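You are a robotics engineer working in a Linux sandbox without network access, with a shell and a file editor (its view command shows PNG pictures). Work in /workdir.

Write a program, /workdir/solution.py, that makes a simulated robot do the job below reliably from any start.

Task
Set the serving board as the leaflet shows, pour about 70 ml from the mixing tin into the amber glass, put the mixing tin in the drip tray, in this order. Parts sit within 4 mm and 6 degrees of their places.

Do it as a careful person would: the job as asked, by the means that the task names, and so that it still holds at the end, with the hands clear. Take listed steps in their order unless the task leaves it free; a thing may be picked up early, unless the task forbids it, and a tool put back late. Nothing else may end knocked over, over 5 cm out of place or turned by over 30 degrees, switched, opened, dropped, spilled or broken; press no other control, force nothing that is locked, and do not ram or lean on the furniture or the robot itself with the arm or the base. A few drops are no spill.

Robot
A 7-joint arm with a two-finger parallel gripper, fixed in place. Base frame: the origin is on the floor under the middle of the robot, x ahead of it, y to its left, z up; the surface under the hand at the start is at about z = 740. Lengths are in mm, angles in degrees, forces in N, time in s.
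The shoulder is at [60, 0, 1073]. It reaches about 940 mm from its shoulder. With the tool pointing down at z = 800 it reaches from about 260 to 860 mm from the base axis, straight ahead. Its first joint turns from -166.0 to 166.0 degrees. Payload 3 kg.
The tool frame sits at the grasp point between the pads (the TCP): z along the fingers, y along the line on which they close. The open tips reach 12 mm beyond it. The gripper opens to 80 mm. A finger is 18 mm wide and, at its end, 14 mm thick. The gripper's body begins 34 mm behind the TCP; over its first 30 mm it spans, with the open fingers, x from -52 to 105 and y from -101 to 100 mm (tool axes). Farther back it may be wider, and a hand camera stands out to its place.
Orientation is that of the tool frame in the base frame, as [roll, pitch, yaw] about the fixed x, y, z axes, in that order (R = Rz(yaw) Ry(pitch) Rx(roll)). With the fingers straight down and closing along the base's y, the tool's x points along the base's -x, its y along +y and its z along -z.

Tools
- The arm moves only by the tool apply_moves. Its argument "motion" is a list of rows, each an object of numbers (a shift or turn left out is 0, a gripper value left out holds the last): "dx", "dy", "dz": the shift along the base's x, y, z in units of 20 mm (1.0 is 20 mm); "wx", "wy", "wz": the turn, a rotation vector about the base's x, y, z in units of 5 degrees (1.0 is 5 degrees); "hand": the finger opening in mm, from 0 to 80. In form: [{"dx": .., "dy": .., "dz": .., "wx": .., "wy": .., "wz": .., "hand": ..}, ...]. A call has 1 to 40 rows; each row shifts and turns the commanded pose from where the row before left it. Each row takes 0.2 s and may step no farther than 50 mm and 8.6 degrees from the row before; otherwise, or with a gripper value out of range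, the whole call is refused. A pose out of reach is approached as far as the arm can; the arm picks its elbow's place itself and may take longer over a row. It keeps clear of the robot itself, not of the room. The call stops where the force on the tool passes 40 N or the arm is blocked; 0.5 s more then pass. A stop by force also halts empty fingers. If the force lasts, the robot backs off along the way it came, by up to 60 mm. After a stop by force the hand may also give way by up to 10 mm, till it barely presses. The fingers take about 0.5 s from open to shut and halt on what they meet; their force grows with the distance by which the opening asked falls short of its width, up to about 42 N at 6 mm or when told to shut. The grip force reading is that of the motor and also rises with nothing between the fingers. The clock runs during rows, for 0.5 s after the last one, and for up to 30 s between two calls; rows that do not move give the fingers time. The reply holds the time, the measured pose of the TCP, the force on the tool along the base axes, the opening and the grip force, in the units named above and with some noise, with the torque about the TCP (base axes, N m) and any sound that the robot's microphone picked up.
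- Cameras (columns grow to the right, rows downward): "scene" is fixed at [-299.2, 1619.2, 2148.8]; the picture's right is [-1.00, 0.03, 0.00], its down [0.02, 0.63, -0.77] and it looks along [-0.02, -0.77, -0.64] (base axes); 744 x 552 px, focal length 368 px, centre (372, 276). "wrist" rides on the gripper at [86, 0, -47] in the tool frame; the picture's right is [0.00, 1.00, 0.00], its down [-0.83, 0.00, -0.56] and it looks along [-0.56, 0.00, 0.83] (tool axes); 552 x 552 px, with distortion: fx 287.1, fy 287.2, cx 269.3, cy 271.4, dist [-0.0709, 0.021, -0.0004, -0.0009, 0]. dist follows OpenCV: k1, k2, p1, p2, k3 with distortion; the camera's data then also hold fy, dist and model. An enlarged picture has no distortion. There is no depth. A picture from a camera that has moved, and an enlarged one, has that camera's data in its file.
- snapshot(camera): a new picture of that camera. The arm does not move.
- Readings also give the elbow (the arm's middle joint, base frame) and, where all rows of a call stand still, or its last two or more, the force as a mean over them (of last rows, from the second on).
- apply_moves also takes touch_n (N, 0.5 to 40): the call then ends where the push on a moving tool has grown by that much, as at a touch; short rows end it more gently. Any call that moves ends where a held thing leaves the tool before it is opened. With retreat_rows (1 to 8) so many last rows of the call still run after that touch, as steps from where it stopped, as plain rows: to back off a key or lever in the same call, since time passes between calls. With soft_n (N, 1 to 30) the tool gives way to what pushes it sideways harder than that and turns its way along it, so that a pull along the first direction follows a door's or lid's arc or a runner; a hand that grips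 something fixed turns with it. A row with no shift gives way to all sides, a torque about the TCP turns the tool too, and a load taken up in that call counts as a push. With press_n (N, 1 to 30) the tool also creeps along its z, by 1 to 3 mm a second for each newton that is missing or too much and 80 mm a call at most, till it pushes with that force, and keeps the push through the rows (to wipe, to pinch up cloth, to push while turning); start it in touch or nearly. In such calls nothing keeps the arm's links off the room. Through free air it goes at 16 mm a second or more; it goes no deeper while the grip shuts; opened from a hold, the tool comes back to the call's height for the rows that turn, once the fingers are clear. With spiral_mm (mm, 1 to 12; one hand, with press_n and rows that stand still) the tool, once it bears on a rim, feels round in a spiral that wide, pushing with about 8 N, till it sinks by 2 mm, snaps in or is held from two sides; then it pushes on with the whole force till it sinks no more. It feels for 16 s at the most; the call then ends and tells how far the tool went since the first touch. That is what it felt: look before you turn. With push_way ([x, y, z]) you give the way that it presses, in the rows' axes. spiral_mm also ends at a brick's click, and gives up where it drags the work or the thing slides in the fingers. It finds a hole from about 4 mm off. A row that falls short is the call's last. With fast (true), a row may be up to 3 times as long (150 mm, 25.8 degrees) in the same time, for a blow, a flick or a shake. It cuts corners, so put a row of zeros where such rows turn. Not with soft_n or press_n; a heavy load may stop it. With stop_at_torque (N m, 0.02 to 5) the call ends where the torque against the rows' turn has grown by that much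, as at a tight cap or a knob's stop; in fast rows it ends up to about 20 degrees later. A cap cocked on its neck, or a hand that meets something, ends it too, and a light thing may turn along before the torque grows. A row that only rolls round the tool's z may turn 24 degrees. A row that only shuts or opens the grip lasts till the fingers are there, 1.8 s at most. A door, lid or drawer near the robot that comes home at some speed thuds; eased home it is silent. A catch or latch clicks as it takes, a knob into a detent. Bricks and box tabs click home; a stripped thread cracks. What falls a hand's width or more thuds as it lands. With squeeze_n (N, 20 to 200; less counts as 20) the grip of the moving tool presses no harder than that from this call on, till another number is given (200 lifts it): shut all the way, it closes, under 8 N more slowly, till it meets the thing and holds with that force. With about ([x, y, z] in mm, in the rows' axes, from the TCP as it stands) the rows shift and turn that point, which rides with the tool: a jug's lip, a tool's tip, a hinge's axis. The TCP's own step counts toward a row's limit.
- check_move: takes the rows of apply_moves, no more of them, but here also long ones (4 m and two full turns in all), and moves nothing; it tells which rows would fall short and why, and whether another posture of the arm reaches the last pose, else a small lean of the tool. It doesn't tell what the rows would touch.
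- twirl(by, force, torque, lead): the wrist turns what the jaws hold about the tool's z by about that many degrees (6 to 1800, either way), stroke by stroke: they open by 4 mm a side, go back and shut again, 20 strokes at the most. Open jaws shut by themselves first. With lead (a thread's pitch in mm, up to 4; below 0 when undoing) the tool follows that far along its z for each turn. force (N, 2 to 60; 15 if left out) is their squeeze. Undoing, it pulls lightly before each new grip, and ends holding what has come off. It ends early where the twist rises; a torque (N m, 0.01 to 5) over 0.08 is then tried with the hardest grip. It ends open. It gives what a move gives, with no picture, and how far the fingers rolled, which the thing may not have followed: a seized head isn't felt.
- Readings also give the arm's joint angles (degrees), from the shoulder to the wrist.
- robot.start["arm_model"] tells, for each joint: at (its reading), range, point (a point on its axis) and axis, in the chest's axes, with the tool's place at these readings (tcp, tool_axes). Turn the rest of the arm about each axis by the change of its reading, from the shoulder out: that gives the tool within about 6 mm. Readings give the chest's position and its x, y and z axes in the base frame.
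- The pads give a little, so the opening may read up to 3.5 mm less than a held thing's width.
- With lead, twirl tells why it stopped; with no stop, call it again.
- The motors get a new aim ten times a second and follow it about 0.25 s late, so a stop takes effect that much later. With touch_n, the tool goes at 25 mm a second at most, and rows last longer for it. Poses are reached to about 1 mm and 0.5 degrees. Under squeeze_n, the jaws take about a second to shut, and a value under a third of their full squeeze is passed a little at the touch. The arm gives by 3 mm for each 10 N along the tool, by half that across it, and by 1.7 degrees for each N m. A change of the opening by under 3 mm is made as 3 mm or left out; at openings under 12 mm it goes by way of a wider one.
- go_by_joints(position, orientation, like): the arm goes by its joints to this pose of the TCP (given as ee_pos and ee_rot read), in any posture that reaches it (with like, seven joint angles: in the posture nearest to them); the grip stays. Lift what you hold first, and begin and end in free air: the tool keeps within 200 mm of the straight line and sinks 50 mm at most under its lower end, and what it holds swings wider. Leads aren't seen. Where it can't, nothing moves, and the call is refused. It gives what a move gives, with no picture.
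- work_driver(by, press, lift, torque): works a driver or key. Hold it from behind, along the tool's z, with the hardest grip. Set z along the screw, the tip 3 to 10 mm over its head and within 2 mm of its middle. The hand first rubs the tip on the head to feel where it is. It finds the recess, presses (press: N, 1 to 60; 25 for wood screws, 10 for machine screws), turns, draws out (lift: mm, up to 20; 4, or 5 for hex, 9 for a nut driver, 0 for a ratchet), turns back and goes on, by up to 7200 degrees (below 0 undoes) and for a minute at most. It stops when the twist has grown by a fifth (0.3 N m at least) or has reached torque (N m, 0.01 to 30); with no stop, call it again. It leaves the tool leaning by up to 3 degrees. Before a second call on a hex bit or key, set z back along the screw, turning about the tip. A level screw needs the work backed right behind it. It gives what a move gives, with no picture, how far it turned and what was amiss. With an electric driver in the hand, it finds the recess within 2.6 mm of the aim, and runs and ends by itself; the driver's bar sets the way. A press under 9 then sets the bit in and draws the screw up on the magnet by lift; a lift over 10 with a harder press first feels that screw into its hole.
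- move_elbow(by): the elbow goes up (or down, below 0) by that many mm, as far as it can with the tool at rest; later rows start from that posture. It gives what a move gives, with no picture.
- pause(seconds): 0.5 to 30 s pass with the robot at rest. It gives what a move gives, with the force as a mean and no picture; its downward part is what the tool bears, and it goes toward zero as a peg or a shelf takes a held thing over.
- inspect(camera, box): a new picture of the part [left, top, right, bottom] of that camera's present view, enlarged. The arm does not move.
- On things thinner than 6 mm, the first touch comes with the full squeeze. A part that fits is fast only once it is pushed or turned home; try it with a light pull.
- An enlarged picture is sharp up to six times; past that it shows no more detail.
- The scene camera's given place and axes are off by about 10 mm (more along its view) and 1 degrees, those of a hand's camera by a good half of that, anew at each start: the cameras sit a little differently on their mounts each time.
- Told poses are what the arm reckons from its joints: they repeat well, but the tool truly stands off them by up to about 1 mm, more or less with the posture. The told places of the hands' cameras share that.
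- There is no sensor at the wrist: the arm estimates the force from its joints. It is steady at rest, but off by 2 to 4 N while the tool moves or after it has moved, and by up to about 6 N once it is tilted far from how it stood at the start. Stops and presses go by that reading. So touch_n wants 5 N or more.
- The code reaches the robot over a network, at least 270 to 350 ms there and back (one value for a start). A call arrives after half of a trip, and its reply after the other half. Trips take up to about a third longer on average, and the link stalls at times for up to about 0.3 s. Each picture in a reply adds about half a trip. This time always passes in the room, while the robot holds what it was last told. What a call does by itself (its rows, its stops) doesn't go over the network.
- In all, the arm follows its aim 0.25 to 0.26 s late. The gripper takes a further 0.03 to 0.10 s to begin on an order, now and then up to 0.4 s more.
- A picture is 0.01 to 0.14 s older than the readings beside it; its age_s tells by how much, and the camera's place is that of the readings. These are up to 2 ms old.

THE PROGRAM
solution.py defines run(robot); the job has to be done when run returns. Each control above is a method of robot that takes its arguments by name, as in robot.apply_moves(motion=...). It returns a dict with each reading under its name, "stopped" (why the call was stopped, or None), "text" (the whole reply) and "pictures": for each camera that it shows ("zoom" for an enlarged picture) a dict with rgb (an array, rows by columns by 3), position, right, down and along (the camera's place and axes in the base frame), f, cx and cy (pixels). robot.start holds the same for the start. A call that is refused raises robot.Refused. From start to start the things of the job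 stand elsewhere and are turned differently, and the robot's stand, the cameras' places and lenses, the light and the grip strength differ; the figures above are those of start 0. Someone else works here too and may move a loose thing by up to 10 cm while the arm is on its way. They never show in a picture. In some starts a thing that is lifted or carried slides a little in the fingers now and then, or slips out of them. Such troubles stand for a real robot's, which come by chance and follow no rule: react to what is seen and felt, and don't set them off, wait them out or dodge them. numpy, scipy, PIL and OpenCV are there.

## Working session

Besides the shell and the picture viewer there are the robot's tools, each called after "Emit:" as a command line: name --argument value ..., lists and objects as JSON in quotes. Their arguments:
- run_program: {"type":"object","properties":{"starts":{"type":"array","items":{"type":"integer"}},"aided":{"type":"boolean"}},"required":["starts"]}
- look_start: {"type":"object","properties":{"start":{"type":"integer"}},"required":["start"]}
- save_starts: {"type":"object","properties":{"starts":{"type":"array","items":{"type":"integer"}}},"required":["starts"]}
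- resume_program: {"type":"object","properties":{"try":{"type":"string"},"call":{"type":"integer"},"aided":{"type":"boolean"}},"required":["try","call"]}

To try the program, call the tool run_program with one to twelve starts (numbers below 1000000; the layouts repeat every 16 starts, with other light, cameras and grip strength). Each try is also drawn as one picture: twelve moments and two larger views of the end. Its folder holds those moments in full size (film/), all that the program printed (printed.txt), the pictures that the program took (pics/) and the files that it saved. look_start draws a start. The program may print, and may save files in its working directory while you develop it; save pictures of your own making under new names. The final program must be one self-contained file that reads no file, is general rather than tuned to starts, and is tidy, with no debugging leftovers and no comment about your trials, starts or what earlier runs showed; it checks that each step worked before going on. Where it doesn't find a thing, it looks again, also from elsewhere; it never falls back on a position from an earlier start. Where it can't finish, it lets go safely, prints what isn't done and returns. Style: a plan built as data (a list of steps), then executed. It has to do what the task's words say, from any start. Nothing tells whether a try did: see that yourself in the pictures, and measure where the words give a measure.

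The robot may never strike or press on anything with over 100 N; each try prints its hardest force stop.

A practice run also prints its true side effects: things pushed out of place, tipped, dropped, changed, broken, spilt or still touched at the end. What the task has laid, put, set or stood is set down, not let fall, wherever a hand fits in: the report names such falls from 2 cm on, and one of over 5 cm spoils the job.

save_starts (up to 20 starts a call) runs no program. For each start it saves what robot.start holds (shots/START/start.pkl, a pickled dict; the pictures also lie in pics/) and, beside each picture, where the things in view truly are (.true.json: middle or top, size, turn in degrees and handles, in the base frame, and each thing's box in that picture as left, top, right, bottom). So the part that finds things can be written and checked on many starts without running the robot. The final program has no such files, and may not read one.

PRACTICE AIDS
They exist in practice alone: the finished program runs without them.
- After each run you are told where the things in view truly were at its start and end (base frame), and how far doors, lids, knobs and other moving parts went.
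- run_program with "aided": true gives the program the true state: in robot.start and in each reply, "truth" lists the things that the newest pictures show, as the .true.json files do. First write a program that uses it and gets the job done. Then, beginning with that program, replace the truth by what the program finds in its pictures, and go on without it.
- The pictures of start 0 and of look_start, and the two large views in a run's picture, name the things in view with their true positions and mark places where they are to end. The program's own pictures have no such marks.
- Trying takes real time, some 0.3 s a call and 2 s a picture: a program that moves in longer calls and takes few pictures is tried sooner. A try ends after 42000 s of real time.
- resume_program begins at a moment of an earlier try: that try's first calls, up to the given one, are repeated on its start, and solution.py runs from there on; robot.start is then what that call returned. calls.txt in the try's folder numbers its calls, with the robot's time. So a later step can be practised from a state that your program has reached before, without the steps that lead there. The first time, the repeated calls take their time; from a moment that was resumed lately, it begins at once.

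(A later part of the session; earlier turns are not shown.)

```bash
cd /workdir; cat src/60_scene.py src/80_plan.py dev/hooks.py dev/pics.py dev/lib.py dev/data.py dev/mk.sh
```

```text
# ---------------------------------------------------------------------------------------------
# Keeping track of the table
# ---------------------------------------------------------------------------------------------

# Places of the camera round the board: outward, leftward, turn and lean of the hand.
SURVEY = ((40, 230, 90, 10), (-150, 240, 125, 15), (-180, 0, 180, 5), (-20, 0, 180, 20),
          (-150, -240, 235, 15), (40, -230, 270, 10), (110, 0, 350, 30))
SWEEPS = ((-20.0, 25.0, 70.0), (95.0, 48.0, 2.0, -45.0, -90.0, -135.0))
FLOORS = {"board": BOARD_HEIGHT, "drip tray": TRAY_FLOOR, "ice tray": TRAY_FLOOR}
LOOSE = ("soda glass", "amber glass", "mixing tin", "lime", "strainer", "strainer rest")
CLOSE = (1.0, 0.5)


@dataclass
class Hold:
    """How a thing sits in the hand: the hand's lean when the thing is upright, and the way from
    the TCP to the thing's top then (ahead, left, up)."""
    name: str
    lean: float
    offset: np.ndarray

    def frame(self, axes):
        """The thing's axes as columns, for the given axes of the tool."""
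        return axes @ tool_axes(0.0, self.lean).T

    def pose_for(self, top, heading, tilt=0.0, roll=0.0):
        pose = Pose(top, heading, self.lean - tilt, roll)
        return pose.shifted(-self.frame(pose.axes) @ self.offset)

    @property
    def load(self):
        return (self.offset + kind_of(self.name).body) @ tool_axes(0.0, self.lean)


class Scene:
    """What stands where, kept up to date by looking."""

    def __init__(self, arm):
        self.arm, self.lens = arm, arm.robot.start["pictures"]["wrist"]
        self.mount, self.sweep_views, self.surveys, self.fresh = np.zeros(6), [], 0, False
        self.things, self.hold, self.placed, self.doubts = {}, None, {}, []
        self.ice_left, self.clutter, self.table = 6, None, None

    def __getitem__(self, name):
        if name not in self.things:
            raise Missing(f"the {name} has not been found")
        return self.things[name]

    def held(self):
        point, axes = self.arm.measured()
        frame = self.hold.frame(axes)
        top, tilt = point + frame @ self.hold.offset, np.degrees(np.arccos(min(frame[2, 2], 1)))
        if tilt < 3:
            return Thing(top, azimuth_of(frame[:, 0]))
        return Thing(top, azimuth_of(frame[:, 2]), tilt)

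    def floor(self, middle, radius, pitch=3.0):
        """Points that a thing may rest on."""
        points = table_points(middle, radius, pitch)
        for name in FLOORS.keys() & self.things.keys():
            points[self.within(name, points), 2] += FLOORS[name]
        for at, _ in RECESSES.values():
            off = (points - self["board"].points([*at, 0]))[:, :2]
            points[np.hypot(*off.T) < 6, 2] -= RECESS_DEPTH
        return points

    def within(self, name, points):
        local = (points - self[name].top) @ turned(self[name].yaw, 0.0).T
        return (abs(local) < KINDS[name].body.max(0))[..., :2].all(-1)

    def room(self, *without):
        """The height map of all but the named things."""
        room = copy.copy(self.clutter)
        for name in self.things.keys() - without:
            body = self[name].points(kind_of(name).body)
            room.build(room.covered(body), np.ceil(body[:, 2].max() / 2) * 2)
        return room

    def free_spots(self, *without):
        room = self.room(*without)
        inland = room.distance_to(~self.table | (room.heights > 0)) > 45
        return room.points()[::12, ::12][inland[::12, ::12]]

    def picture(self, at=None, size=None, of_held=False):
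        """A new picture; enlarged to span `size` round the point `at`, if that is given."""
        point, axes = self.arm.measured()
        hiding = [point + body @ axes.T for body in hand_bodies(self.arm.opening)]
        if self.hold and not of_held:
            hiding.append(point + self.hold.load @ axes.T)
        if at is None:
            reply = self.arm.robot.snapshot(camera="wrist")
            return View(reply["pictures"]["wrist"], hiding, self.mount)
        x, y, z = Rotation.from_euler("y", CAMERA_LEAN, True).apply((at - point) @ axes - CAMERA_AT)
        scale, whole = self.lens["f"] / max(z, 20.0), len(self.lens["rgb"])
        half = np.clip(scale * size / 2, whole / 12, whole / 2)
        middle = np.clip(np.array([self.lens["cx"] + scale * y, self.lens["cy"] - scale * x]),
                         half, whole - half)
        box = [int(value) for value in (*(middle - half), *(middle + half))]
        reply = self.arm.robot.inspect(camera="wrist", box=box)
        return View(reply["pictures"]["zoom"], hiding, self.mount)

    def sweep(self):
        """Looks round for the board."""
        linkage, boards = self.arm.linkage, []
        for bearings in SWEEPS:
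            here = linkage.bearing(self.arm.point)
            for bearing in min(bearings, bearings[::-1], key=lambda way: abs(way[0] - here)):
                point = at_height(linkage.shoulder + 420 * level(bearing), 1230.0)
                self.arm.travel(Pose(point, bearing + 180, 5.0))
                view, floor = self.picture(), table_points(linkage.shoulder, 950.0, 4.0)
                shown = view.sample(view.clear, view.pixels(floor)) > 0
                boards.append(find_board([view], floor[shown]))
                self.sweep_views.append(view)
            best = max(boards, key=lambda board: board.score)
            if best.score > 0.65:
                return best
        raise Missing("the board is nowhere to be seen")

    def survey(self):
        """Looks at the table from all sides, each time from other places, and finds everything."""
        linkage, views = self.arm.linkage, []
        board = self.things.pop("board", None) or self.sweep()
        bearing = linkage.bearing(board.top)
        middle = linkage.at_reach(board.top, min(620.0, apart(board.top, linkage.shoulder)))
        middle += min(self.surveys, 1) * 40 * level(bearing + 140 * self.surveys)
        self.surveys += 1
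        for outward, leftward, turn, lean in SURVEY:
            eye = middle + outward * level(bearing) + leftward * level(bearing + 90)
            pose = Pose(at_height(eye, 1200.0), bearing + turn, lean)
            pose = pose.shifted(-pose.axes @ CAMERA_AT)
            if linkage.ease([pose]) > 2:
                self.arm.travel(pose)
                views.append(self.picture())
        if not self.mount.any():
            self.mount = fit_mount(views)
        for view in views + self.sweep_views:
            view.remount(self.mount)
        self.identify(views, board.top)
        self.map_clutter(views + self.sweep_views)
        self.sweep_views, self.fresh = [], True

    def identify(self, views, near):
        board = find_board(views, table_points(near, 250.0))
        if board.score < 0.85:
            raise Missing("the board is not where it seemed to be")
        self.things = {"board": board}
        for name in ("drip tray", "ice tray"):
            found = candidates(views, KINDS[name], table_points(board.top, 480.0))[0]
            if found.score > 0.85:
                self.things[name] = found
        for name, step in self.placed.items():
            self.things[name] = step.goal(self)
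        floor = self.floor(board.top, 480.0)
        claims = [(name, thing) for name in LOOSE if name not in self.placed
                  for thing in candidates(views, KINDS[name], floor, 6) if thing.score > 0.7]
        if self.ice_left:
            floor = self.floor(self["ice tray"].top, min(190.0 + 120 * len(self.doubts), 430.0), 3.5)
            blocks = candidates(views, KINDS["ice block"], floor, 20)
            claims += [(f"ice block {number}", block) for block in blocks if block.score > 0.42
                       for number in range(self.ice_left)]
        for name, thing in sorted(claims, key=self.merit, reverse=True):
            if name not in self.things and not self.overlaps(name, thing):
                self.things[name] = thing

    def merit(self, claim):
        """A find counts for less where a close look has failed, and the strainer's plain rest
        for less than the strainer, whose rim it passes for."""
        name, thing = claim
        failed = sum(kind is kind_of(name) and apart(top, thing.top) < 15
                     for kind, top in self.doubts)
        return thing.score - 0.2 * failed - 0.07 * (name == "strainer rest")

    def overlaps(self, name, thing):
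        kind = kind_of(name)
        return any(apart(kind.middle(thing), kind_of(other).middle(self[other]))
                   < 0.7 * (kind.radius + kind_of(other).radius)
                   for other in self.things.keys() - FLOORS.keys())

    def map_clutter(self, views):
        """Maps what else hides the table. The wider a thing is, the taller it is taken to be."""
        clutter = self.clutter = HeightMap(self["board"].top)
        floor = clutter.points()
        likes, clears = np.swapaxes([view.like(floor, TABLE_HUE) for view in views], 0, 1)
        bare = cv2.GaussianBlur((likes * clears).sum(0) / (clears.sum(0) + 0.1), (0, 0), 1.2)
        _, regions, sizes, _ = cv2.connectedComponentsWithStats((bare > 0.5).astype(np.uint8))
        self.table = clutter.covered(floor[regions == 1 + sizes[1:, cv2.CC_STAT_AREA].argmax()])
        unknown = clutter.distance_to(self.room().heights > 0) > 10
        inside = clutter.distance_to(~(self.table & unknown & (bare < 0.22)))
        for width, margin, height in ((6.0, 6.0, 36.0), (36.0, 60.0, 80.0), (60.0, 10.0, 170.0)):
            clutter.build(clutter.distance_to(inside > width) <= margin, TABLE + height)

    def examine(self, name):
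        """Looks closely for a loose thing at and about its place."""
        kind, thought = kind_of(name), self[name]
        view = self.picture(thought.top, 125.0)
        found = candidates([view], kind, self.floor(kind.middle(thought), 26.0, 1.5), 3, CLOSE)[0]
        if found.score < kind.sure:
            self.doubts.append((kind, thought.top))
            raise Missing(f"the {name} is not where it was")
        self.things[name] = found

    def confirm(self, name, view):
        """Makes sure that a thing is within a few mm of its place, and notes just where."""
        found = refine([view], kind_of(name), self[name].row, (2.0, *CLOSE))
        if found.score < 0.55:
            raise Missing(f"the {name} is not where it should be")
        self.things[name] = found

    def check_neighbours(self):
        """Makes sure that the tall things under the hand have not been moved."""
        if self.fresh:
            self.fresh = False
            return
        view = self.picture()
        for name in self.things.keys() - self.placed.keys():
            kind, thing = kind_of(name), self[name]
            shown = view.sample(view.clear, view.pixels(thing.points(kind.lines[0][:, :3])))
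            if (kind.height > 100 and apart(thing.top, self.arm.point) < 260 and shown.mean() > 0.8
                    and refine([view], kind, thing.row).score < 0.7):
                raise Missing(f"the {name} seems to have been moved")

    def check_hold(self):
        """Sees how the thing sits in the hand now. Tells whether it was seen there."""
        kind, thing = kind_of(self.hold.name), self.held()
        view = self.picture(thing.top, 130.0, of_held=True)
        aside = np.arange(-5.0, 6.0)
        slides = spread(np.zeros(5), aside, aside, np.arange(-30.0, 5.0), 0, 0)[:, :3]
        poses = np.c_[thing.points(slides), np.tile(thing.row[3:], (len(slides), 1))]
        best = poses[kind.line_score([view], poses, 0.8).argmax()]
        best = refine([view], kind, best, (0.5, 0.3), rise=True, turn=False)
        if kind.line_score([view], best.row[None], 0.5)[0] < 0.5:
            return False
        point, axes = self.arm.measured()
        self.hold.offset = (best.top - point) @ self.hold.frame(axes)
        return True


# ---------------------------------------------------------------------------------------------
# The plan
# ---------------------------------------------------------------------------------------------

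@dataclass(frozen=True)
class Step:
    """`skill` is done with the thing `name`, whose top is to end at `at` from the top of `onto`."""
    words: str
    skill: object
    name: str
    onto: str
    at: tuple = (0.0, 0.0, 0.0)
    volume: float = 0.0

    def goal(self, scene):
        return Thing(scene[self.onto].points(self.at), scene["board"].yaw)


def into_recess(name, recess):
    at = (*RECESSES[recess][0], KINDS[name].height - RECESS_DEPTH)
    return Step(f"the {name} in the {recess}", Worker.put, name, "board", at)


def ice_into(name):
    return [Step(f"ice block {count + 1} in the {name}", Worker.drop, "ice block", name,
                 (0.0, 0.0, GRIPS["ice block"].reach + 2.5)) for count in range(3)]


PLAN = [
    into_recess("soda glass", "end recess"),
    into_recess("amber glass", "middle recess"),
    *ice_into("amber glass"),
    *ice_into("soda glass"),
    into_recess("lime", "small recess"),
    Step("the strainer on the amber glass", Worker.put, "strainer", "amber glass",
         (0.0, 0.0, STRAINER_BAND)),
    Step("70 ml in the amber glass", Worker.pour, "mixing tin", "strainer", volume=70.0),
    Step("the mixing tin in the drip tray", Worker.put, "mixing tin", "drip tray",
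         (0.0, 0.0, TIN_HEIGHT + TRAY_FLOOR - DRIP_TRAY_HEIGHT)),
]
ATTEMPTS = 8


def carry_out(worker, step, refused):
    """Tries a step till it has worked. Tells whether it has."""
    worker.planner.tried.clear()
    troubled, unsure = False, not worker.scene.things
    for _ in range(ATTEMPTS):
        try:
            if troubled or unsure:
                worker.recover(unsure)
            unsure = False
            step.skill(worker, step)
            return True
        except (Trouble, refused) as trouble:
            print(f"Trouble with {step.words}: {trouble}.")
            troubled, unsure = True, unsure or isinstance(trouble, Missing)
    return False


def run(robot):
    worker = Worker(robot)
    for count, step in enumerate(PLAN):
        if not carry_out(worker, step, robot.Refused):
            try:
                worker.recover(False)
                if worker.scene.hold:
                    worker.set_aside()
            except (Trouble, robot.Refused) as trouble:
                print(f"Trouble with letting go: {trouble}.")
            print("Not done: " + "; ".join(step.words for step in PLAN[count:]) + ".")
            return
        print(f"Done: {step.words}.")


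# ---- practice hooks ----
import pickle as _pk, time as _tm, traceback as _tb
_NAMES={'serving board':'board','garnish lime':'lime','cone strainer':'strainer'}
_LOG=[]; _ST={'truth':[], 't':0, 'tag':'', 'n':0}
np.set_printoptions(precision=1,suppress=True,linewidth=200)
def _true(name,near):
    base=name.rstrip(' 0123456789'); c=[t for t in _ST['truth'] if _NAMES.get(t['name'],t['name'])==base and 'centre' in t]
    return min(c,key=lambda t:np.linalg.norm(np.array(t['centre'])-near)) if c else None
def _cmp(name,thing):
    mid=kind_of(name).middle(thing); t=_true(name,mid)
    return '' if t is None else f" err {mid-t['centre']} yaw {wrap(thing.yaw-t['yaw'],90):.0f} tilt {t['tilt']}"
def _say(*a): print(f"   [{_ST['t']:.0f}|{_ST['n']}]",*a,flush=True)
class _Proxy:
    def __init__(s,r): s.r=r; s.start=r.start; s.Refused=r.Refused
    def __getattr__(s,k):
        f=getattr(s.r,k)
        def g(**kw):
            r=f(**kw); _ST['n']+=1; _ST['truth']=r.get('truth',_ST['truth']); _ST['t']=r.get('t',_ST['t']); _ST['last']=r
            if r.get('stopped'): _say('stopped:',r['stopped'][:70],r.get('contact_force'),r.get('ee_pos'))
            if r.get('sound'): _say('sound',r['sound'])
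            return r
        return g
def _wrap(cls,name,after=None,before=None):
    f=getattr(cls,name)
    def g(self,*a,**k):
        old=_ST['tag']; _ST['tag']=name if name!='picture' else old
        if before: before(self,*a,**k)
        try: r=f(self,*a,**k)
        finally: _ST['tag']=old
        if after: after(self,r,*a,**k)
        return r
    setattr(cls,name,g)
def _pic(s,v,*a,**k):
    p=dict(list(_ST['last']['pictures'].values())[-1]); p['rgb']=cv2.imencode('.jpg',p['rgb'],[cv2.IMWRITE_JPEG_QUALITY,97,cv2.IMWRITE_JPEG_SAMPLING_FACTOR,cv2.IMWRITE_JPEG_SAMPLING_FACTOR_444])[1]
    _LOG.append(dict(tag=_ST['tag'],n=_ST['n'],t=_ST['t'],pic=p,hiding=v.hiding,mount=s.mount,truth=_ST['truth'],reading={k:x for k,x in s.arm.reading.items() if k not in('pictures','truth')},
        things={k:t.row for k,t in s.things.items()},hold=s.hold and (s.hold.name,s.hold.lean,s.hold.offset.copy(),s.held().row)))
_wrap(Scene,'picture',_pic)
_wrap(Scene,'survey',lambda s,r:_say('survey mount',s.mount,{k[:3]+k[-2:]:round(t.score,2) for k,t in s.things.items()}))
_wrap(Scene,'examine',lambda s,r,n:_say('examine',n,f'{s[n].score:.2f}',s[n].row,_cmp(n,s[n])))
_wrap(Scene,'confirm',lambda s,r,n,v:_say('confirm',n,f'{s[n].score:.2f}',s[n].row,_cmp(n,s[n])))
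_wrap(Scene,'check_hold',lambda s,r:_say('hold',r,s.hold.offset,'op',s.arm.opening,s.arm.reading['gripper_force'],'top',s.held().top,_cmp(s.hold.name,s.held())))
_wrap(Scene,'check_neighbours')
_wrap(Worker,'take',before=lambda w,h,p:_say('take',h.name,h.offset,'lean',round(p.lean),'turn',round(w.planner.turn(p))))
_wrap(Worker,'volume_in_tin',lambda w,r:_say('volume',round(r,1)))
_wrap(Worker,'tip',before=lambda w,h,s,v,k:_say('tip turn',round(wrap(h-w.arm.linkage.bearing(w.scene['strainer'].top))),s,round(tilt_keeping(v),1),round(tilt_keeping(k),1)))
_wrap(Worker,'look_down_on')
def _ice(w,r,step):
    g=_true(step.onto,w.scene[step.onto].top); b=w.scene['board']
    if g: _say('ice',[(list(np.round((np.array(t['centre'])-g['centre'])@turned(b.yaw,0.).T,1).tolist()),round(wrap(t['yaw']-b.yaw,90)),t['tilt']) for t in _ST['truth'] if t['name']=='ice block' and apart(t['centre'],g['centre'])<25])
_wrap(Worker,'drop',_ice)
PLAN=[replace(s,skill=getattr(Worker,s.skill.__name__)) for s in PLAN]
_wrap(Worker,'__init__',lambda w,r,robot:_ST.update(w=w))
_run=run
def _side_views(w):
    G=w.scene['amber glass'].top; K=w.arm.linkage; _ST['tag']='glass side'; n=0
    for da in (180,130,230,90,270):
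        hd=K.bearing(G)+da; p=Pose(G+UP*110+250*level(hd)-tool_axes(hd,-20.)@CAMERA_AT,hd,-20.)
        if n<3 and K.ease([p,p.raised_to(1050)])>3: w.arm.travel(p); w.scene.picture(G-UP*85,130.); n+=1
    w.rise()
def run(robot):
    global PLAN
    PLAN=[s for i,s in enumerate(PLAN) if i in STEPS]
    try:
        _run(_Proxy(robot))
        if 10 in STEPS and not _ST['w'].scene.hold: _side_views(_ST['w'])
    except Exception: _tb.print_exc(); print(_tb.format_exc())
    finally: _pk.dump(_LOG,open('log.pkl','wb'))
import sys; sys.path.insert(0,'/workdir/dev')
from lib import *
def rec_view(r):
    p=dict(r['pic']); p['rgb']=cv2.imdecode(p['rgb'],1); return View(p,r['hiding'],r['mount'])
def draw(v,thing,kind,col):
    im=v.rgb
    for u in v.pixels(thing.points(np.vstack(kind.lines)[:,:3])): cv2.circle(im,(int(round(u[0]*4)),int(round(u[1]*4))),6,col,-1,cv2.LINE_AA,2)
def thing_of(row): return Thing(np.array(row[:3]),row[3],row[4])
if __name__=='__main__':
    ims=[]
    for a in sys.argv[1:]:
        n,ns=a.split(':'); log=load(n)
        for r in log:
            if str(r['n']) in ns.split(',') or r['tag'] in ns.split(','):
                v=rec_view(r); v.rgb=v.rgb.copy(); v.rgb[v.clear==0]//=2
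                if r['hold'] and r['tag']=='check_hold': draw(v,thing_of(r['hold'][3]),kind_of(r['hold'][0]),(255,0,255))
                im=cv2.resize(v.rgb,(400,400),interpolation=cv2.INTER_AREA); cv2.putText(im,f"{n[4:]} {r['n']} {r['tag']}",(4,14),0,.5,(0,255,255)); ims.append(im)
    grid(ims[:16],4); print(len(ims))
import glob,sys,pickle,time
for f in sorted(glob.glob('/workdir/src/*.py')): exec(compile(open(f).read(),f,'exec'))
import truth
from PIL import Image
np.set_printoptions(precision=1,suppress=True,linewidth=220)
from data import *
import os
def view_of(r,mount):
    R=Rotation.from_euler('xyz',r['ee_rot'],degrees=True).as_matrix(); p=np.array(r['ee_pos'])
    return View(list(r['pictures'].values())[-1] if r['tag']!='start' else r['pictures']['wrist'],[p+b@R.T for b in hand_bodies(r['opening'])],mount)
def mount_of(n,log):
    f=f'/workdir/runs/{n}/mount.npy'
    if not os.path.exists(f): np.save(f,fit_mount([view_of(r,np.zeros(6)) for r in log if r['tag']=='survey']))
    return np.load(f)
NAMES={'serving board':'board','garnish lime':'lime','cone strainer':'strainer','ice block':'ice'}
def truth_of(log,upto=None):
    T={};ice=[]
    for r in log[:upto]:
        I=[t for t in r['truth'] if t['name']=='ice block']
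        if len(I)>=len(ice): ice=I
        for t in r['truth']:
            if 'centre' in t: T[NAMES.get(t['name'],t['name'])]=t
            elif 'top' in t and 'drip tray' not in T: T['drip tray']=dict(centre=[*t['top'][:2],746.],size=[110,110,12],yaw=t['yaw'],tilt=0,foot_top_z=[740,752])
    return T,ice
def top_of(t): return at_height(t['centre'],t['foot_top_z'][1])
import pickle
SETS=['009_start0','012_start17','009_start2','009_start3','012_start19','012_start20','012_start21','010_start22','012_start38','009_start7','010_start24','010_start25','012_start26','012_start27','010_start28','010_start29','010_start30','012_start31']
def load(n): return pickle.load(open(f'/workdir/runs/{n}/log.pkl','rb'))
def grid(ims,cols,path='/workdir/dev/v.png'):
    import numpy as np
    from PIL import Image
    h=max(i.shape[0] for i in ims); w=max(i.shape[1] for i in ims)
    out=np.zeros((h*((len(ims)+cols-1)//cols),w*cols,3),np.uint8)
    for k,i in enumerate(ims): out[k//cols*h:k//cols*h+i.shape[0],k%cols*w:k%cols*w+i.shape[1]]=i
    Image.fromarray(out).save(path)
#!/bin/bash
# mk.sh            -> clean solution ; mk.sh 'range(12)' [extra.py] -> with hooks
cd /workdir; cat src/*.py > solution.py
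if [ -n "$1" ]; then cat dev/hooks.py $2 >> solution.py; echo "STEPS=list($1)" >> solution.py; fi
python -m py_compile solution.py && wc -l solution.py
```

```bash
cd /workdir; cat src/70_skills.py
```

```text
# ---------------------------------------------------------------------------------------------
# Taking, setting down and pouring
# ---------------------------------------------------------------------------------------------

@dataclass(frozen=True)
class Grip:
    """The openings on the way to a thing, asked for on it and read on it, and how far below its
    top the pads reach."""
    wide: float
    shut: float
    width: float
    reach: float


GRIPS = {"soda glass": Grip(78.0, 0.0, 57.5, 32.0), "amber glass": Grip(78.0, 0.0, 57.5, 32.0),
         "mixing tin": Grip(78.0, 0.0, 54.8, 32.0), "strainer": Grip(76.0, 0.0, 58.0, 12.5),
         "ice block": Grip(42.0, 0.0, 28.1, 18.0), "lime": Grip(68.0, 50.5, 50.5, 9.5)}
LEANS = np.arange(-30.0, 41.0, 10.0)
SIDE_LEAN, SIDE_OFFSET, SIDE_APPROACH = 75.0, (4.0, 0.0, 55.0), 30.0
SIDE_TURNS = (-120.0, -105.0, -90.0, -75.0, -60.0, -45.0, 70.0, 85.0, 100.0, 115.0, 130.0)
CARRY, GENTLY = dict(speed=200.0, spin=40.0), dict(speed=120.0, spin=25.0)
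# The lip stays this far short of the strainer's middle, and this much liquid stays in the tin over
# what a level surface at the lip would leave.
LIP_SHORT, CLING = 9.0, 9.0


def grip_of(name):
    return GRIPS[name.rstrip(" 0123456789")]


def pad_drop(lean):
    """How far the lowest corner of a pad lies under the TCP."""
    return TIP * np.cos(np.radians(lean)) + PAD_HALF_WIDTH * abs(np.sin(np.radians(lean)))


def top_holds(name):
    """Holds from above, as deep as the pads may reach and the gripper's body allows."""
    radians = np.radians(LEANS)
    room = (28 - kind_of(name).radius * abs(np.sin(radians))) / np.cos(radians)
    depths = np.minimum(grip_of(name).reach - pad_drop(LEANS), room)
    return [Hold(name, lean, depth * UP) for lean, depth in zip(LEANS, depths)]


def stand_off(pose):
    """From where the hand comes to a grip at this pose, once it is down at its height."""
    return pose.shifted(-SIDE_APPROACH * (pose.lean > SIDE_LEAN - 3) * level(pose.heading))


def pouring_pose(hold, mouth, heading, roll, gap=6.0):
    """The tin rolled over the strainer's mouth, as low as it can go with this gap."""
    pose, side = hold.pose_for(mouth, heading, roll=roll), np.copysign(1, roll)
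    lip = hold.frame(pose.axes) @ [0, -side * TIN, 0]
    pose = pose.shifted(LIP_SHORT * level(heading + 90 * side) - lip)
    skin = np.vstack([hold.load, HAND_SKIN, finger_skin(2 * TIN)]) @ pose.axes.T + pose.point - mouth
    beside = np.maximum(np.hypot(skin[:, 0], skin[:, 1]) - STRAINER - 2, 0)
    return pose.shifted((gap - 1.5 * beside - skin[:, 2]).max() * UP)


class Planner:
    """Chooses holds and poses that the arm reaches with ease and that leave the hand room."""

    def __init__(self, scene):
        self.scene, self.linkage, self.tried = scene, scene.arm.linkage, []

    def turn(self, pose):
        return wrap(pose.heading - self.linkage.bearing(pose.point))

    def poses(self, hold, thing):
        """The poses in which the hand has this hold on the thing where it is."""
        if thing.tilt:
            return [hold.pose_for(thing.top, thing.yaw, thing.tilt),
                    hold.pose_for(thing.top, thing.yaw + 180, -thing.tilt)]
        headings = thing.yaw + np.arange(0.0, 360.0, kind_of(hold.name).period or 15.0)
        if hold.lean == SIDE_LEAN:
            headings = self.linkage.bearing(thing.top) + np.array(SIDE_TURNS)
        return [hold.pose_for(thing.top, heading) for heading in headings]

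    def rate(self, name, groups, *without):
        """Rates groups of poses, all of one size. Poses like those that have failed lose some."""
        poses, room = sum(groups, []), self.scene.room(name, *without)
        rating = rate_poses(self.linkage, room, poses, grip_of(name).wide)
        if poses[0].lean == SIDE_LEAN:
            behind = [stand_off(pose) for pose in poses]
            rating = np.minimum(rating, rate_poses(self.linkage, room, behind, grip_of(name).wide))
        else:
            rating -= [0.05 * abs(p.lean - 10) - 0.003 * abs(self.turn(p)) for p in poses]
        for old in self.tried:
            rating -= [3.0 * (apart(p.point, old.point) < 20
                              and abs(wrap(p.heading - old.heading)) < 40) for p in poses]
        return rating.reshape(len(groups), -1)

    def under(self, name):
        """The trays that the thing is in."""
        return [tray for tray in FLOORS.keys() & self.scene.things.keys() - {"board"}
                if self.scene.within(tray, self.scene[name].top)]

    def top_grip(self, name, goal, onto=None, *without):
        """The rating, hold and pose of the grip from above that suits the goal too."""
        holds = top_holds(name)
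        picks = [self.poses(hold, self.scene[name]) for hold in holds]
        picking = self.rate(name, picks, *self.under(name), *without)
        putting = self.rate(name, [self.poses(hold, goal) for hold in holds], onto, *without)
        rating = np.minimum(picking.max(1), putting.max(1))
        best = rating.argmax()
        return rating[best], holds[best], picks[best][picking[best].argmax()]

    def put_down(self, goals, onto=None):
        """The rating, goal and pose that are best for the thing in the hand."""
        hold, here = self.scene.hold, self.scene.arm.pose
        groups = [self.poses(hold, goal) for goal in goals]
        rating = self.rate(hold.name, groups, onto) - 0.1 * np.arange(len(goals))[:, None]
        if hold.lean == SIDE_LEAN:
            rating[:, np.sign(SIDE_TURNS) != np.sign(self.turn(here))] = -np.inf
        row, column = np.unravel_index(rating.argmax(), rating.shape)
        return rating[row, column], goals[row], groups[row][column]

    def pours(self, hold):
        """For each way that the hand may point: the rating, heading and side of the best pour."""
        mouth, room = self.scene["strainer"].top, self.scene.room(hold.name, "amber glass", "strainer")
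        ways = list(itertools.product(np.arange(-130.0, 131.0, 10.0), (-1, 1)))
        bearing, rolls = self.linkage.bearing(mouth), (1.0, 25.0, 45.0, 65.0, 86.0)
        poses = [pouring_pose(hold, mouth, bearing + turn, side * roll)
                 for turn, side in ways for roll in rolls]
        ratings = rate_poses(self.linkage, room, poses, 2 * TIN, hold.load)
        ratings = ratings.reshape(-1, len(rolls)).min(1)
        return {way: max((rating, bearing + turn, side) for rating, (turn, side) in zip(ratings, ways)
                         if turn * way > 0) for way in (-1, 1)}

    def side_grip(self, places):
        """The rating, place and pose that are best for taking the tin from the side to pour."""
        hold = Hold("mixing tin", SIDE_LEAN, np.array(SIDE_OFFSET))
        groups, pours = [self.poses(hold, place) for place in places], self.pours(hold)
        rating = self.rate(hold.name, groups)
        rating = np.minimum(rating, [pours[np.sign(turn)][0] for turn in SIDE_TURNS]) + rating / 100
        row, column = np.unravel_index(rating.argmax(), rating.shape)
        return rating[row, column], places[row], hold, groups[row][column]


class Worker:
    """Carries out the steps, and checks each part of them."""

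    def __init__(self, robot):
        self.arm = Arm(robot)
        self.scene = Scene(self.arm)
        self.planner = Planner(self.scene)
        self.origin, self.first_volume = None, None

    def pace(self):
        return GENTLY if self.scene.hold and self.scene.hold.name == "mixing tin" else CARRY

    def come_over(self, pose):
        self.planner.tried.append(pose)
        self.arm.travel(pose.raised_to(TRAVEL_HEIGHT), **self.pace())
        self.scene.check_neighbours()

    def rise(self):
        pose = self.arm.pose
        if not self.scene.hold and pose.point[2] < TABLE + TIN_HEIGHT:
            pose = stand_off(pose)
        self.arm.move(pose, pose.raised_to(max(TRAVEL_HEIGHT, pose.point[2])), **self.pace())

    def see_hold(self):
        if self.arm.opening < 8 or not self.scene.check_hold():
            raise Missing(f"the {self.scene.hold.name} is not seen in the hand")

    def let_go(self):
        scene, name = self.scene, self.scene.hold.name
        scene.things[name], scene.hold = scene.held(), None
        self.arm.grip(grip_of(name).wide)

    def take(self, hold, pose):
        """Grips a thing, lifts it a little and makes sure of the hold."""
        arm, scene, name, grip = self.arm, self.scene, hold.name, grip_of(hold.name)
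        thought, hover = scene[name], stand_off(pose)
        arm.grip(grip.wide)
        self.come_over(hover)
        arm.move(hover.raised_to(thought.points(kind_of(name).body)[:, 2].max() + 34))
        scene.examine(name)
        planned, thing = pose, scene[name]
        if apart(thing.top, thought.top) > 9 or abs(thing.tilt - thought.tilt) > 20:
            raise Trouble(f"the {name} has shifted")
        if thing.tilt or kind_of(name).period:
            pose = min(self.planner.poses(hold, thing),
                       key=lambda p: abs(wrap(p.heading - planned.heading)))
        else:
            pose = hold.pose_for(thing.top, planned.heading)
        hover = stand_off(pose)
        arm.settle(hover.raised_to(arm.pose.point[2] - 10))
        if arm.feel_down(pose.point[2]) or (hold.lean == SIDE_LEAN and arm.feel_to(pose)):
            raise Trouble(f"the hand met something on its way to the {name}")
        arm.settle(pose)
        arm.grip(grip.shut)
        if abs(arm.opening - grip.width) > 2.5:
            arm.grip(grip.wide)
            raise Trouble(f"the fingers did not close well on the {name}")
        scene.hold, self.origin, depth = hold, scene.things.pop(name), hold.offset[2]
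        arm.move(pose.shifted(45 * UP), **GENTLY)
        self.see_hold()
        if depth - hold.offset[2] > 0.4 * grip.reach:
            arm.feel_down(pose.point[2])
            self.let_go()
            raise Trouble(f"the {name} has slid too far in the fingers")

    def lower(self, goal, heading):
        """Lowers the held thing till it bears, and lets go once it is seen to be at the goal."""
        arm, scene = self.arm, self.scene
        pose = scene.hold.pose_for(goal.top, heading)
        arm.settle(pose.shifted(30 * UP))
        arm.feel_down(pose.point[2] - 3, step=2.5)
        self.see_hold()
        if scene.held().top[2] > goal.top[2] + 5 and scene.hold.name.endswith("glass"):
            arm.press_down(force=8.0, spiral=4.0)
            self.see_hold()
        if abs(scene.held().top[2] - goal.top[2]) > 4:
            raise Trouble(f"the {scene.hold.name} does not go down to its place")
        self.let_go()

    def set_down(self, goal, pose):
        self.come_over(pose)
        self.lower(goal, pose.heading)
        self.rise()

    def spots(self, name, near):
        """Free places on the table for a thing, the nearest first."""
        spots = sorted(self.scene.free_spots(name), key=lambda spot: apart(spot, near))
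        if not spots:
            raise Trouble(f"there is no free place for the {name}")
        return [Thing(spot + kind_of(name).height * UP) for spot in spots]

    def set_aside(self):
        """Sets the held thing on the table by feel, near to where it was taken from."""
        arm, hold = self.arm, self.scene.hold
        pose = self.planner.put_down(self.spots(hold.name, self.origin.top)[:40])[2]
        arm.travel(pose.shifted(40 * UP), **self.pace())
        arm.feel_down(pose.point[2] - 8, step=2.5)
        self.let_go()
        self.rise()

    def move_tin_clear(self):
        """Stands the tin where it is out of the way and easy to take from the side."""
        spots = self.spots("mixing tin", self.scene["board"].top)[:240]
        place = self.planner.side_grip(spots[::1 + len(spots) // 80])[1]
        self.take(*self.planner.top_grip("mixing tin", place)[1:])
        self.set_down(*self.planner.put_down([place])[1:])

    def fetch(self, step):
        """Sees to it that the hand holds the step's thing in a way that suits its goal."""
        scene, planner, goal = self.scene, self.planner, step.goal(self.scene)
        if scene.hold:
            if scene.hold.name.startswith(step.name) and planner.put_down([goal], step.onto)[0] > 3:
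                return
            self.set_aside()
        names = [name for name in scene.things if name.rstrip(" 0123456789") == step.name]
        plans = [planner.top_grip(name, goal, step.onto) for name in names or [step.name]]
        rating, hold, pose = max(plans, key=lambda plan: plan[0])
        if rating < 3 and planner.top_grip(hold.name, goal, step.onto, "mixing tin")[0] > rating + 3:
            self.move_tin_clear()
            rating, hold, pose = planner.top_grip(hold.name, goal, step.onto)
        if rating < -12:
            raise Missing(f"the hand has no room for the {step.name}")
        self.take(hold, pose)

    def aim(self, step):
        """Brings the held thing over its goal and looks at both. Gives the hand's heading."""
        scene, kind = self.scene, kind_of(step.name)
        _, goal, pose = self.planner.put_down([step.goal(scene)], step.onto)
        self.come_over(pose)
        self.arm.move(pose.shifted((40 + kind.height) * UP), **self.pace())
        self.see_hold()
        if scene.hold.lean != SIDE_LEAN:
            size = 2 * kind_of(step.onto).radius + 40
            scene.confirm(step.onto, scene.picture(goal.top - kind.height * UP, min(size, 240.0)))
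        return pose.heading

    def look_down_on(self, point, size):
        """An enlarged picture from high above the point, with the hand turned as little as may be."""
        here, linkage = self.arm.pose, self.arm.linkage
        poses = [Pose(at_height(point, TRAVEL_HEIGHT), here.heading + turn, lean)
                 for turn in (0.0, -30.0, 30.0, -60.0, 60.0) for lean in (CAMERA_LEAN, 15.0, 0.0)]
        poses = [pose.shifted(-pose.axes @ CAMERA_AT * [1, 1, 0] * (pose.lean > 30)) for pose in poses]
        eases = linkage.solve(*columns_of(poses))[0]
        self.arm.travel(poses[np.minimum(eases, 8).argmax()])
        return self.scene.picture(point, size)

    def put(self, step):
        scene = self.scene
        self.fetch(step)
        heading = self.aim(step)
        self.lower(step.goal(scene), heading)
        view = self.look_down_on(scene[step.name].top, 200.0)
        for name in (step.name, *FLOORS.keys() & {step.onto}):
            scene.confirm(name, view)
        if apart(scene[step.name].top, step.goal(scene).top) > 4:
            raise Trouble(f"the {step.name} stands off its place")
        scene.placed[step.name] = step

    def drop(self, step):
        """Lets an ice block into a glass from just above the rim, as the fingers do not fit in."""
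        arm, scene = self.arm, self.scene
        self.fetch(step)
        heading = self.aim(step)
        pose = scene.hold.pose_for(step.goal(scene).top, heading)
        pose = pose.raised_to(scene[step.onto].top[2] + pad_drop(pose.lean) + 2.5)
        arm.settle(pose.shifted(25 * UP))
        if arm.feel_down(pose.point[2]):
            raise Trouble(f"the ice block does not pass the rim of the {step.onto}")
        arm.settle(pose)
        if arm.opening < 8:
            raise Missing("the ice block is no longer in the hand")
        scene.confirm(step.onto, scene.picture(scene[step.onto].top, 110.0))
        if apart(scene.held().top, scene[step.onto].top) > 3:
            raise Trouble(f"the ice block is not over the middle of the {step.onto}")
        name = scene.hold.name
        self.let_go()
        del scene.things[name]
        scene.ice_left -= 1
        self.look_down_on(scene[step.onto].top, 80.0)

    def take_tin_from_side(self):
        if self.scene.hold:
            self.set_aside()
        rating, _, hold, pose = self.planner.side_grip([self.scene["mixing tin"]])
        if rating < 7:
            self.move_tin_clear()
            rating, _, hold, pose = self.planner.side_grip([self.scene["mixing tin"]])
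        if rating < 0:
            raise Missing("the hand has no room to pour with the mixing tin")
        self.take(hold, pose)

    def volume_in_tin(self):
        self.arm.wait(1.0)
        self.see_hold()
        tin = self.scene.held()
        return volume_seen(self.scene.picture(tin.top - 60 * UP, 130.0, of_held=True), tin)

    def tip(self, heading, side, volume, keep):
        """Rolls the tin over the strainer till it would keep that much, and back upright."""
        arm, scene = self.arm, self.scene
        first, last = tilt_keeping(volume) - 6, tilt_keeping(keep)

        def poses(tilts):
            return [pouring_pose(scene.hold, scene["strainer"].top, heading, side * max(tilt, 1e-3),
                                 6 + 0.5 * max(first - tilt, 0)) for tilt in tilts]

        def eased(start, end, rows):
            return start + (end - start) * (1 - np.cos(np.linspace(0, np.pi, rows + 1)[1:])) / 2

        arm.travel(poses([0.0])[0], **GENTLY)
        stopped = arm.follow(poses(eased(0.0, first, 16)))
        if not stopped and scene.check_hold():
            flow = np.linspace(first, last, 2 + int((last - first) / 1.2))
            stopped = arm.follow(poses([*flow, *[last] * 10, *eased(last, 0.0, 14)]))
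        if abs(arm.pose.roll) > 1:
            arm.follow(poses(eased(abs(arm.pose.roll), 0.0, 16)))
            raise Trouble(f"the pour was broken off ({stopped or 'the tin is not seen well'})")

    def pour(self, step):
        scene = self.scene
        if not scene.hold or scene.hold.lean != SIDE_LEAN:
            self.take_tin_from_side()
        volume = self.volume_in_tin()
        self.first_volume = self.first_volume or volume
        wanted = max(self.first_volume - step.volume, 0.0)
        keep = wanted - CLING
        _, heading, side = self.planner.pours(scene.hold)[np.sign(self.planner.turn(self.arm.pose))]
        for _ in range(3):
            if volume < wanted + 4:
                print(f"Poured {self.first_volume - volume:.0f} ml.")
                return
            self.tip(heading, side, volume, keep)
            volume = self.volume_in_tin()
            keep -= volume - wanted
        raise Trouble("too little comes out of the tin")

    def recover(self, survey):
        """Brings the hand back to a safe height, and looks at the table anew if that is asked."""
        arm, scene = self.arm, self.scene
        if scene.hold:
            name, grip = scene.hold.name, grip_of(scene.hold.name)
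            arm.wait(0.6)
            if arm.opening < 8 or (grip.shut and not scene.check_hold()):
                scene.things[name], scene.hold = self.origin, None
                arm.grip(grip.wide)
        self.rise()
        if survey:
            if scene.hold:
                self.set_aside()
            scene.survey()
```

```bash
cd /workdir; python dev/pics.py 013_start0:33,37,71,104,139,195,259,303,318 013_start1:52,147 013_start3:223; cut -c1-220 runs/013_start0/printed.txt | head -90
```

```text
12
   [43|21] survey mount [ 5.8 -4.8  6.   0.3  0.  -0.5] {'board': 1.31, 'driay': 1.26, 'iceay': 1.18, 'limme': 1.28, 'strst': 1.23, 'mixin': 1.13, 'ambss': 1.06, 'sodss': 0.99, 'strer': 0.83, 'ice 0': 0.66, 'ice 1': 0.57
   [43|21] take soda glass [ 0.   0.  18.6] lean 10 turn -76
   [72|25] examine soda glass 1.14 [753.1 200.8 880.    0.    0. ]  err [ 1.1 -0.2  0. ] yaw -17 tilt 0
   [83|33] hold True [-1.6  0.2 16.2] op 58.0 42.2 top [753.1 202.4 922.8]  err [ 0.1  0.4 -2.2] yaw 13 tilt 0
   [92|37] hold False [-1.6  0.2 16.2] op 58.0 42.4 top [ 639.1  259.2 1072.7]  err [ 1.1  0.2 -2.3] yaw 13 tilt 0
Trouble with the soda glass in the end recess: the soda glass is not seen in the hand.
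   [107|41] stopped: stopped in row 20: the force on the tool changed by as much as was ask [1.4, -0.3, 2.3] [759.1, 181.7, 861.4]
   [143|57] survey mount [ 5.8 -4.8  6.   0.3  0.  -0.5] {'board': 1.31, 'driay': 1.24, 'iceay': 1.2, 'limme': 1.26, 'strst': 1.23, 'mixin': 1.13, 'ambss': 1.08, 'sodss': 1.03, 'strer': 0.83, 'ice 0': 0.72, 'ice 1': 0.62
   [143|57] take soda glass [ 0.   0.  18.6] lean 10 turn -30
   [166|61] examine soda glass 1.01 [759.8 182.3 880.    0.    0. ]  err [0.8 0.3 0. ] yaw -17 tilt 0
   [179|71] hold False [ 0.   0.  18.6] op 57.7 41.6 top [759.2 182.2 925.5]  err [0.2 0.2 0.5] yaw -32 tilt 0
Trouble with the soda glass in the end recess: the soda glass is not seen in the hand.
   [192|75] stopped: stopped in row 20: the force on the tool changed by as much as was ask [-0.5, -2.9, 1.7] [781.1, 181.7, 861.4]
   [230|92] survey mount [ 5.8 -4.8  6.   0.3  0.  -0.5] {'board': 1.31, 'driay': 1.26, 'iceay': 1.18, 'limme': 1.28, 'strst': 1.27, 'mixin': 1.1, 'ambss': 1.06, 'sodss': 0.97, 'strer': 0.91, 'ice 0': 0.63, 'ice 1': 0.63
   [230|92] take soda glass [ 0.   0.  18.6] lean 10 turn -29
   [253|96] examine soda glass 0.95 [781.3 180.  880.    0.    0. ]  err [ 0.3 -1.   0. ] yaw -17 tilt 0
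   [264|104] hold False [ 0.   0.  18.6] op 57.5 41.8 top [781.  180.3 925.5]  err [ 1.  -0.7  0.5] yaw -32 tilt 0
Trouble with the soda glass in the end recess: the soda glass is not seen in the hand.
   [277|108] stopped: stopped in row 20: the force on the tool changed by as much as was ask [0.3, 0.6, 1.1] [781.3, 158.8, 862.6]
   [315|125] survey mount [ 5.8 -4.8  6.   0.3  0.  -0.5] {'board': 1.31, 'driay': 1.2, 'iceay': 1.19, 'limme': 1.26, 'strst': 1.21, 'mixin': 1.12, 'ambss': 1.09, 'sodss': 1.0, 'strer': 0.75, 'ice 0': 0.72, 'ice 1': 0.66
   [315|125] take soda glass [ 0.   0.  18.6] lean 10 turn -27
   [338|129] examine soda glass 0.96 [780.5 157.4 880.    0.    0. ]  err [ 0.5 -1.6  0. ] yaw -17 tilt 0
   [352|139] hold True [-2.  -0.1 16.4] op 57.5 41.9 top [778.7 157.3 923.1]  err [-2.3 -0.7 -1.9] yaw -32 tilt 0
   [360|143] hold True [-1.5  0.4 15.7] op 57.5 41.8 top [ 638.3  258.3 1072. ]  err [ 0.3  1.3 -2. ] yaw -32 tilt 0
   [360|144] confirm board 1.07 [633.8 178.2 764.  -86.1   0. ]  err [-0.2 -0.8  0. ] yaw -0 tilt 0
   [370|149] hold True [ 1.5 -1.6 18. ] op 57.5 42.2 top [635.5 256.6 892. ]  err [-2.5 -1.4 -0. ] yaw -32 tilt 1
   [375|152] confirm soda glass 0.89 [ 638.5  257.7  892.  -116.1    0. ]  err [ 0.5 -1.3 -0. ] yaw -32 tilt 0
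   [375|152] confirm board 1.24 [634.1 178.2 764.  -86.4   0. ]  err [ 0.1 -0.8  0. ] yaw -0 tilt 0
Done: the soda glass in the end recess.
   [375|152] take amber glass [ 0.   0.  17.6] lean 20 turn -29
   [386|157] examine amber glass 0.94 [756. 391. 880.   0.   0.]  err [ 1. -1.  0.] yaw -3 tilt 0
   [400|167] hold True [-2.4 -0.5 15.8] op 57.0 42.2 top [754.2 391.  923.5]  err [-0.8 -1.  -2.5] yaw -3 tilt 1
   [416|172] hold True [-3.4 -0.6 14.9] op 57.0 41.7 top [ 646.2  159.  1071.2]  err [ 1.2 -2.  -3.8] yaw -3 tilt 1
   [416|173] confirm board 1.06 [633.9 178.1 764.  -86.4   0. ]  err [-0.1 -0.9  0. ] yaw -0 tilt 0
   [425|178] hold True [-2.7  0.3 16.3] op 57.0 41.9 top [644.3 159.3 890.4]  err [ 0.3 -1.7 -1.6] yaw -2 tilt 0
   [430|181] confirm amber glass 1.14 [643.8 159.4 890.4 108.9   0. ]  err [ 0.8 -0.6 -1.6] yaw -2 tilt 0
   [430|181] confirm board 0.98 [634.1 178.2 764.  -86.4   0. ]  err [ 0.1 -0.8  0. ] yaw -0 tilt 0
Done: the amber glass in the middle recess.
   [430|181] take ice block 4 [0.  0.  4.6] lean 10 turn -144
   [444|186] examine ice block 4 1.01 [594.1 430.9 773.   75.4   0. ]  err [ 0.1 -2.1  0.5] yaw -1 tilt 0
   [455|195] hold True [-3.3  0.5  1.5] op 28.1 42.2 top [595.3 434.6 815.9]  err [ 1.3  1.6 -2.6] yaw -1 tilt 0
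   [464|199] hold True [-4.1  0.6  1.8] op 28.1 42.0 top [643.8 160.6 981.2]  err [ 0.8  2.6 -3.3] yaw -0 tilt 0
   [464|200] confirm amber glass 1.23 [643.6 159.8 890.4 108.9   0. ]  err [ 0.6 -0.2 -1.6] yaw -2 tilt 0
   [474|208] confirm amber glass 1.00 [643.4 159.7 890.4 108.9   0. ]  err [ 0.4 -0.3 -1.6] yaw -2 tilt 0
   [479|211] ice [([-2.7, 5.2, -44.0], -2, 0)]
Done: ice block 1 in the amber glass.
   [479|211] take ice block 0 [0.  0.  4.6] lean 10 turn -52
   [489|216] examine ice block 0 1.06 [580.6 373.1 773.   78.8   0. ]  err [ 0.6 -0.9  0.5] yaw 3 tilt 0
   [500|225] hold True [1.5 0.  6.6] op 28.1 42.2 top [581.6 373.3 820.4]  err [ 2.6 -0.7  1.9] yaw -0 tilt 0
   [510|229] hold True [-2.9  0.4  1.4] op 28.1 41.7 top [643.6 164.5 975.1]  err [ 0.6  1.5 -3.4] yaw -0 tilt 0
   [510|230] confirm amber glass 1.18 [643.6 159.8 890.4 108.9   0. ]  err [ 0.6 -0.2 -1.6] yaw -2 tilt 0
   [520|238] confirm amber glass 0.98 [643.5 159.9 890.4 108.9   0. ]  err [ 0.5 -0.1 -1.6] yaw -2 tilt 0
   [526|241] ice [([-2.6, 6.2, -44.0], -2, 0), ([7.0, 0.6, -15.0], 0, 0)]
Done: ice block 2 in the amber glass.
   [526|241] take ice block 3 [0. 0. 6.] lean 0 turn 122
   [537|246] examine ice block 3 1.17 [462.1 402.2 773.   74.6   0. ]  err [-0.9 -0.8  0.5] yaw -1 tilt 0
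   [549|255] hold True [-3.4  0.4  4.5] op 28.1 42.8 top [464.6 402.  816.4]  err [ 1.6 -1.  -2.1] yaw 0 tilt 0
   [559|259] hold False [-3.4  0.4  4.5] op 28.1 41.8 top [643.  161.2 980.8]  err [ 1.   3.2 -1.7] yaw -0 tilt 0
Trouble with ice block 3 in the amber glass: the ice block 3 is not seen in the hand.
   [575|263] stopped: stopped in row 20: the force on the tool changed by as much as was ask [-1.8, -1.8, -1.1] [465.6, 304.0, 762.2]
   [607|279] survey mount [ 5.8 -4.8  6.   0.3  0.  -0.5] {'board': 0.94, 'driay': 1.23, 'iceay': 1.19, 'sodss': 0.0, 'ambss': 0.0, 'limme': 1.32, 'strst': 1.24, 'mixin': 1.1, 'strer': 0.88, 'ice 0': 0.67, 'ice 1': 0.66,
   [607|279] take ice block 0 [0.  0.  4.6] lean 10 turn -64
Trouble with ice block 3 in the amber glass: a move ended early (the arm fell short).
   [633|283] take ice block 0 [0. 0. 6.] lean 0 turn 116
Trouble with ice block 3 in the amber glass: a move ended early (the arm fell short).
   [641|288] take ice block 1 [0. 0. 6.] lean 0 turn -147
   [650|293] examine ice block 1 1.00 [521.6 386.9 773.   74.9   0. ]  err [-0.4 -2.1  0.5] yaw -1 tilt 0
   [659|299] hold True [-3.7  0.5  3.8] op 28.1 42.5 top [522.8 390.4 815.3]  err [ 0.8  1.4 -2.2] yaw 0 tilt 0
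   [667|303] hold True [ -1.9  -0.5 -11.9] op 28.1 42.3 top [644.3 156.6 965. ]  err [ -0.7  -0.4 -17.5] yaw -0 tilt 0
   [667|304] confirm amber glass 1.00 [644.3 159.1 892.  -86.1   0. ]  err [ 1.3 -0.9  0. ] yaw -17 tilt 0
   [678|312] confirm amber glass 0.83 [642.2 163.2 892.  -86.1   0. ]  err [-0.8  3.2  0. ] yaw -17 tilt 0
Trouble with ice block 3 in the amber glass: the ice block is not over the middle of the amber glass.
   [690|318] hold False [ -1.9  -0.5 -11.9] op 28.1 42.1 top [641.7 163.3 980. ]  err [ -1.3   0.3 -18.5] yaw 0 tilt 0
Trouble with ice block 3 in the amber glass: the ice block 1 is not seen in the hand.
   [732|336] survey mount [ 5.8 -4.8  6.   0.3  0.  -0.5] {'board': 0.87, 'driay': 1.25, 'iceay': 1.16, 'sodss': 0.0, 'ambss': 0.0, 'limme': 1.29, 'mixin': 1.17, 'strst': 1.2, 'strer': 0.85, 'ice 0': 0.64, 'ice 1': 0.56}
   [732|336] take ice block 1 [0.  0.  4.6] lean 10 turn 120
Trouble with ice block 3 in the amber glass: a move ended early (the arm fell short).
   [754|339] take ice block 1 [0. 0. 6.] lean 0 turn -60
Trouble with ice block 3 in the amber glass: a move ended early (the arm fell short).
   [760|342] take ice block 1 [0.  0.  4.6] lean 10 turn 120
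Trouble with ice block 3 in the amber glass: a move ended early (the arm fell short).
Not done: ice block 3 in the amber glass; ice block 1 in the soda glass; ice block 2 in the soda glass; ice block 3 in the soda glass; the lime in the small recess; the strainer on the amber glass.
```

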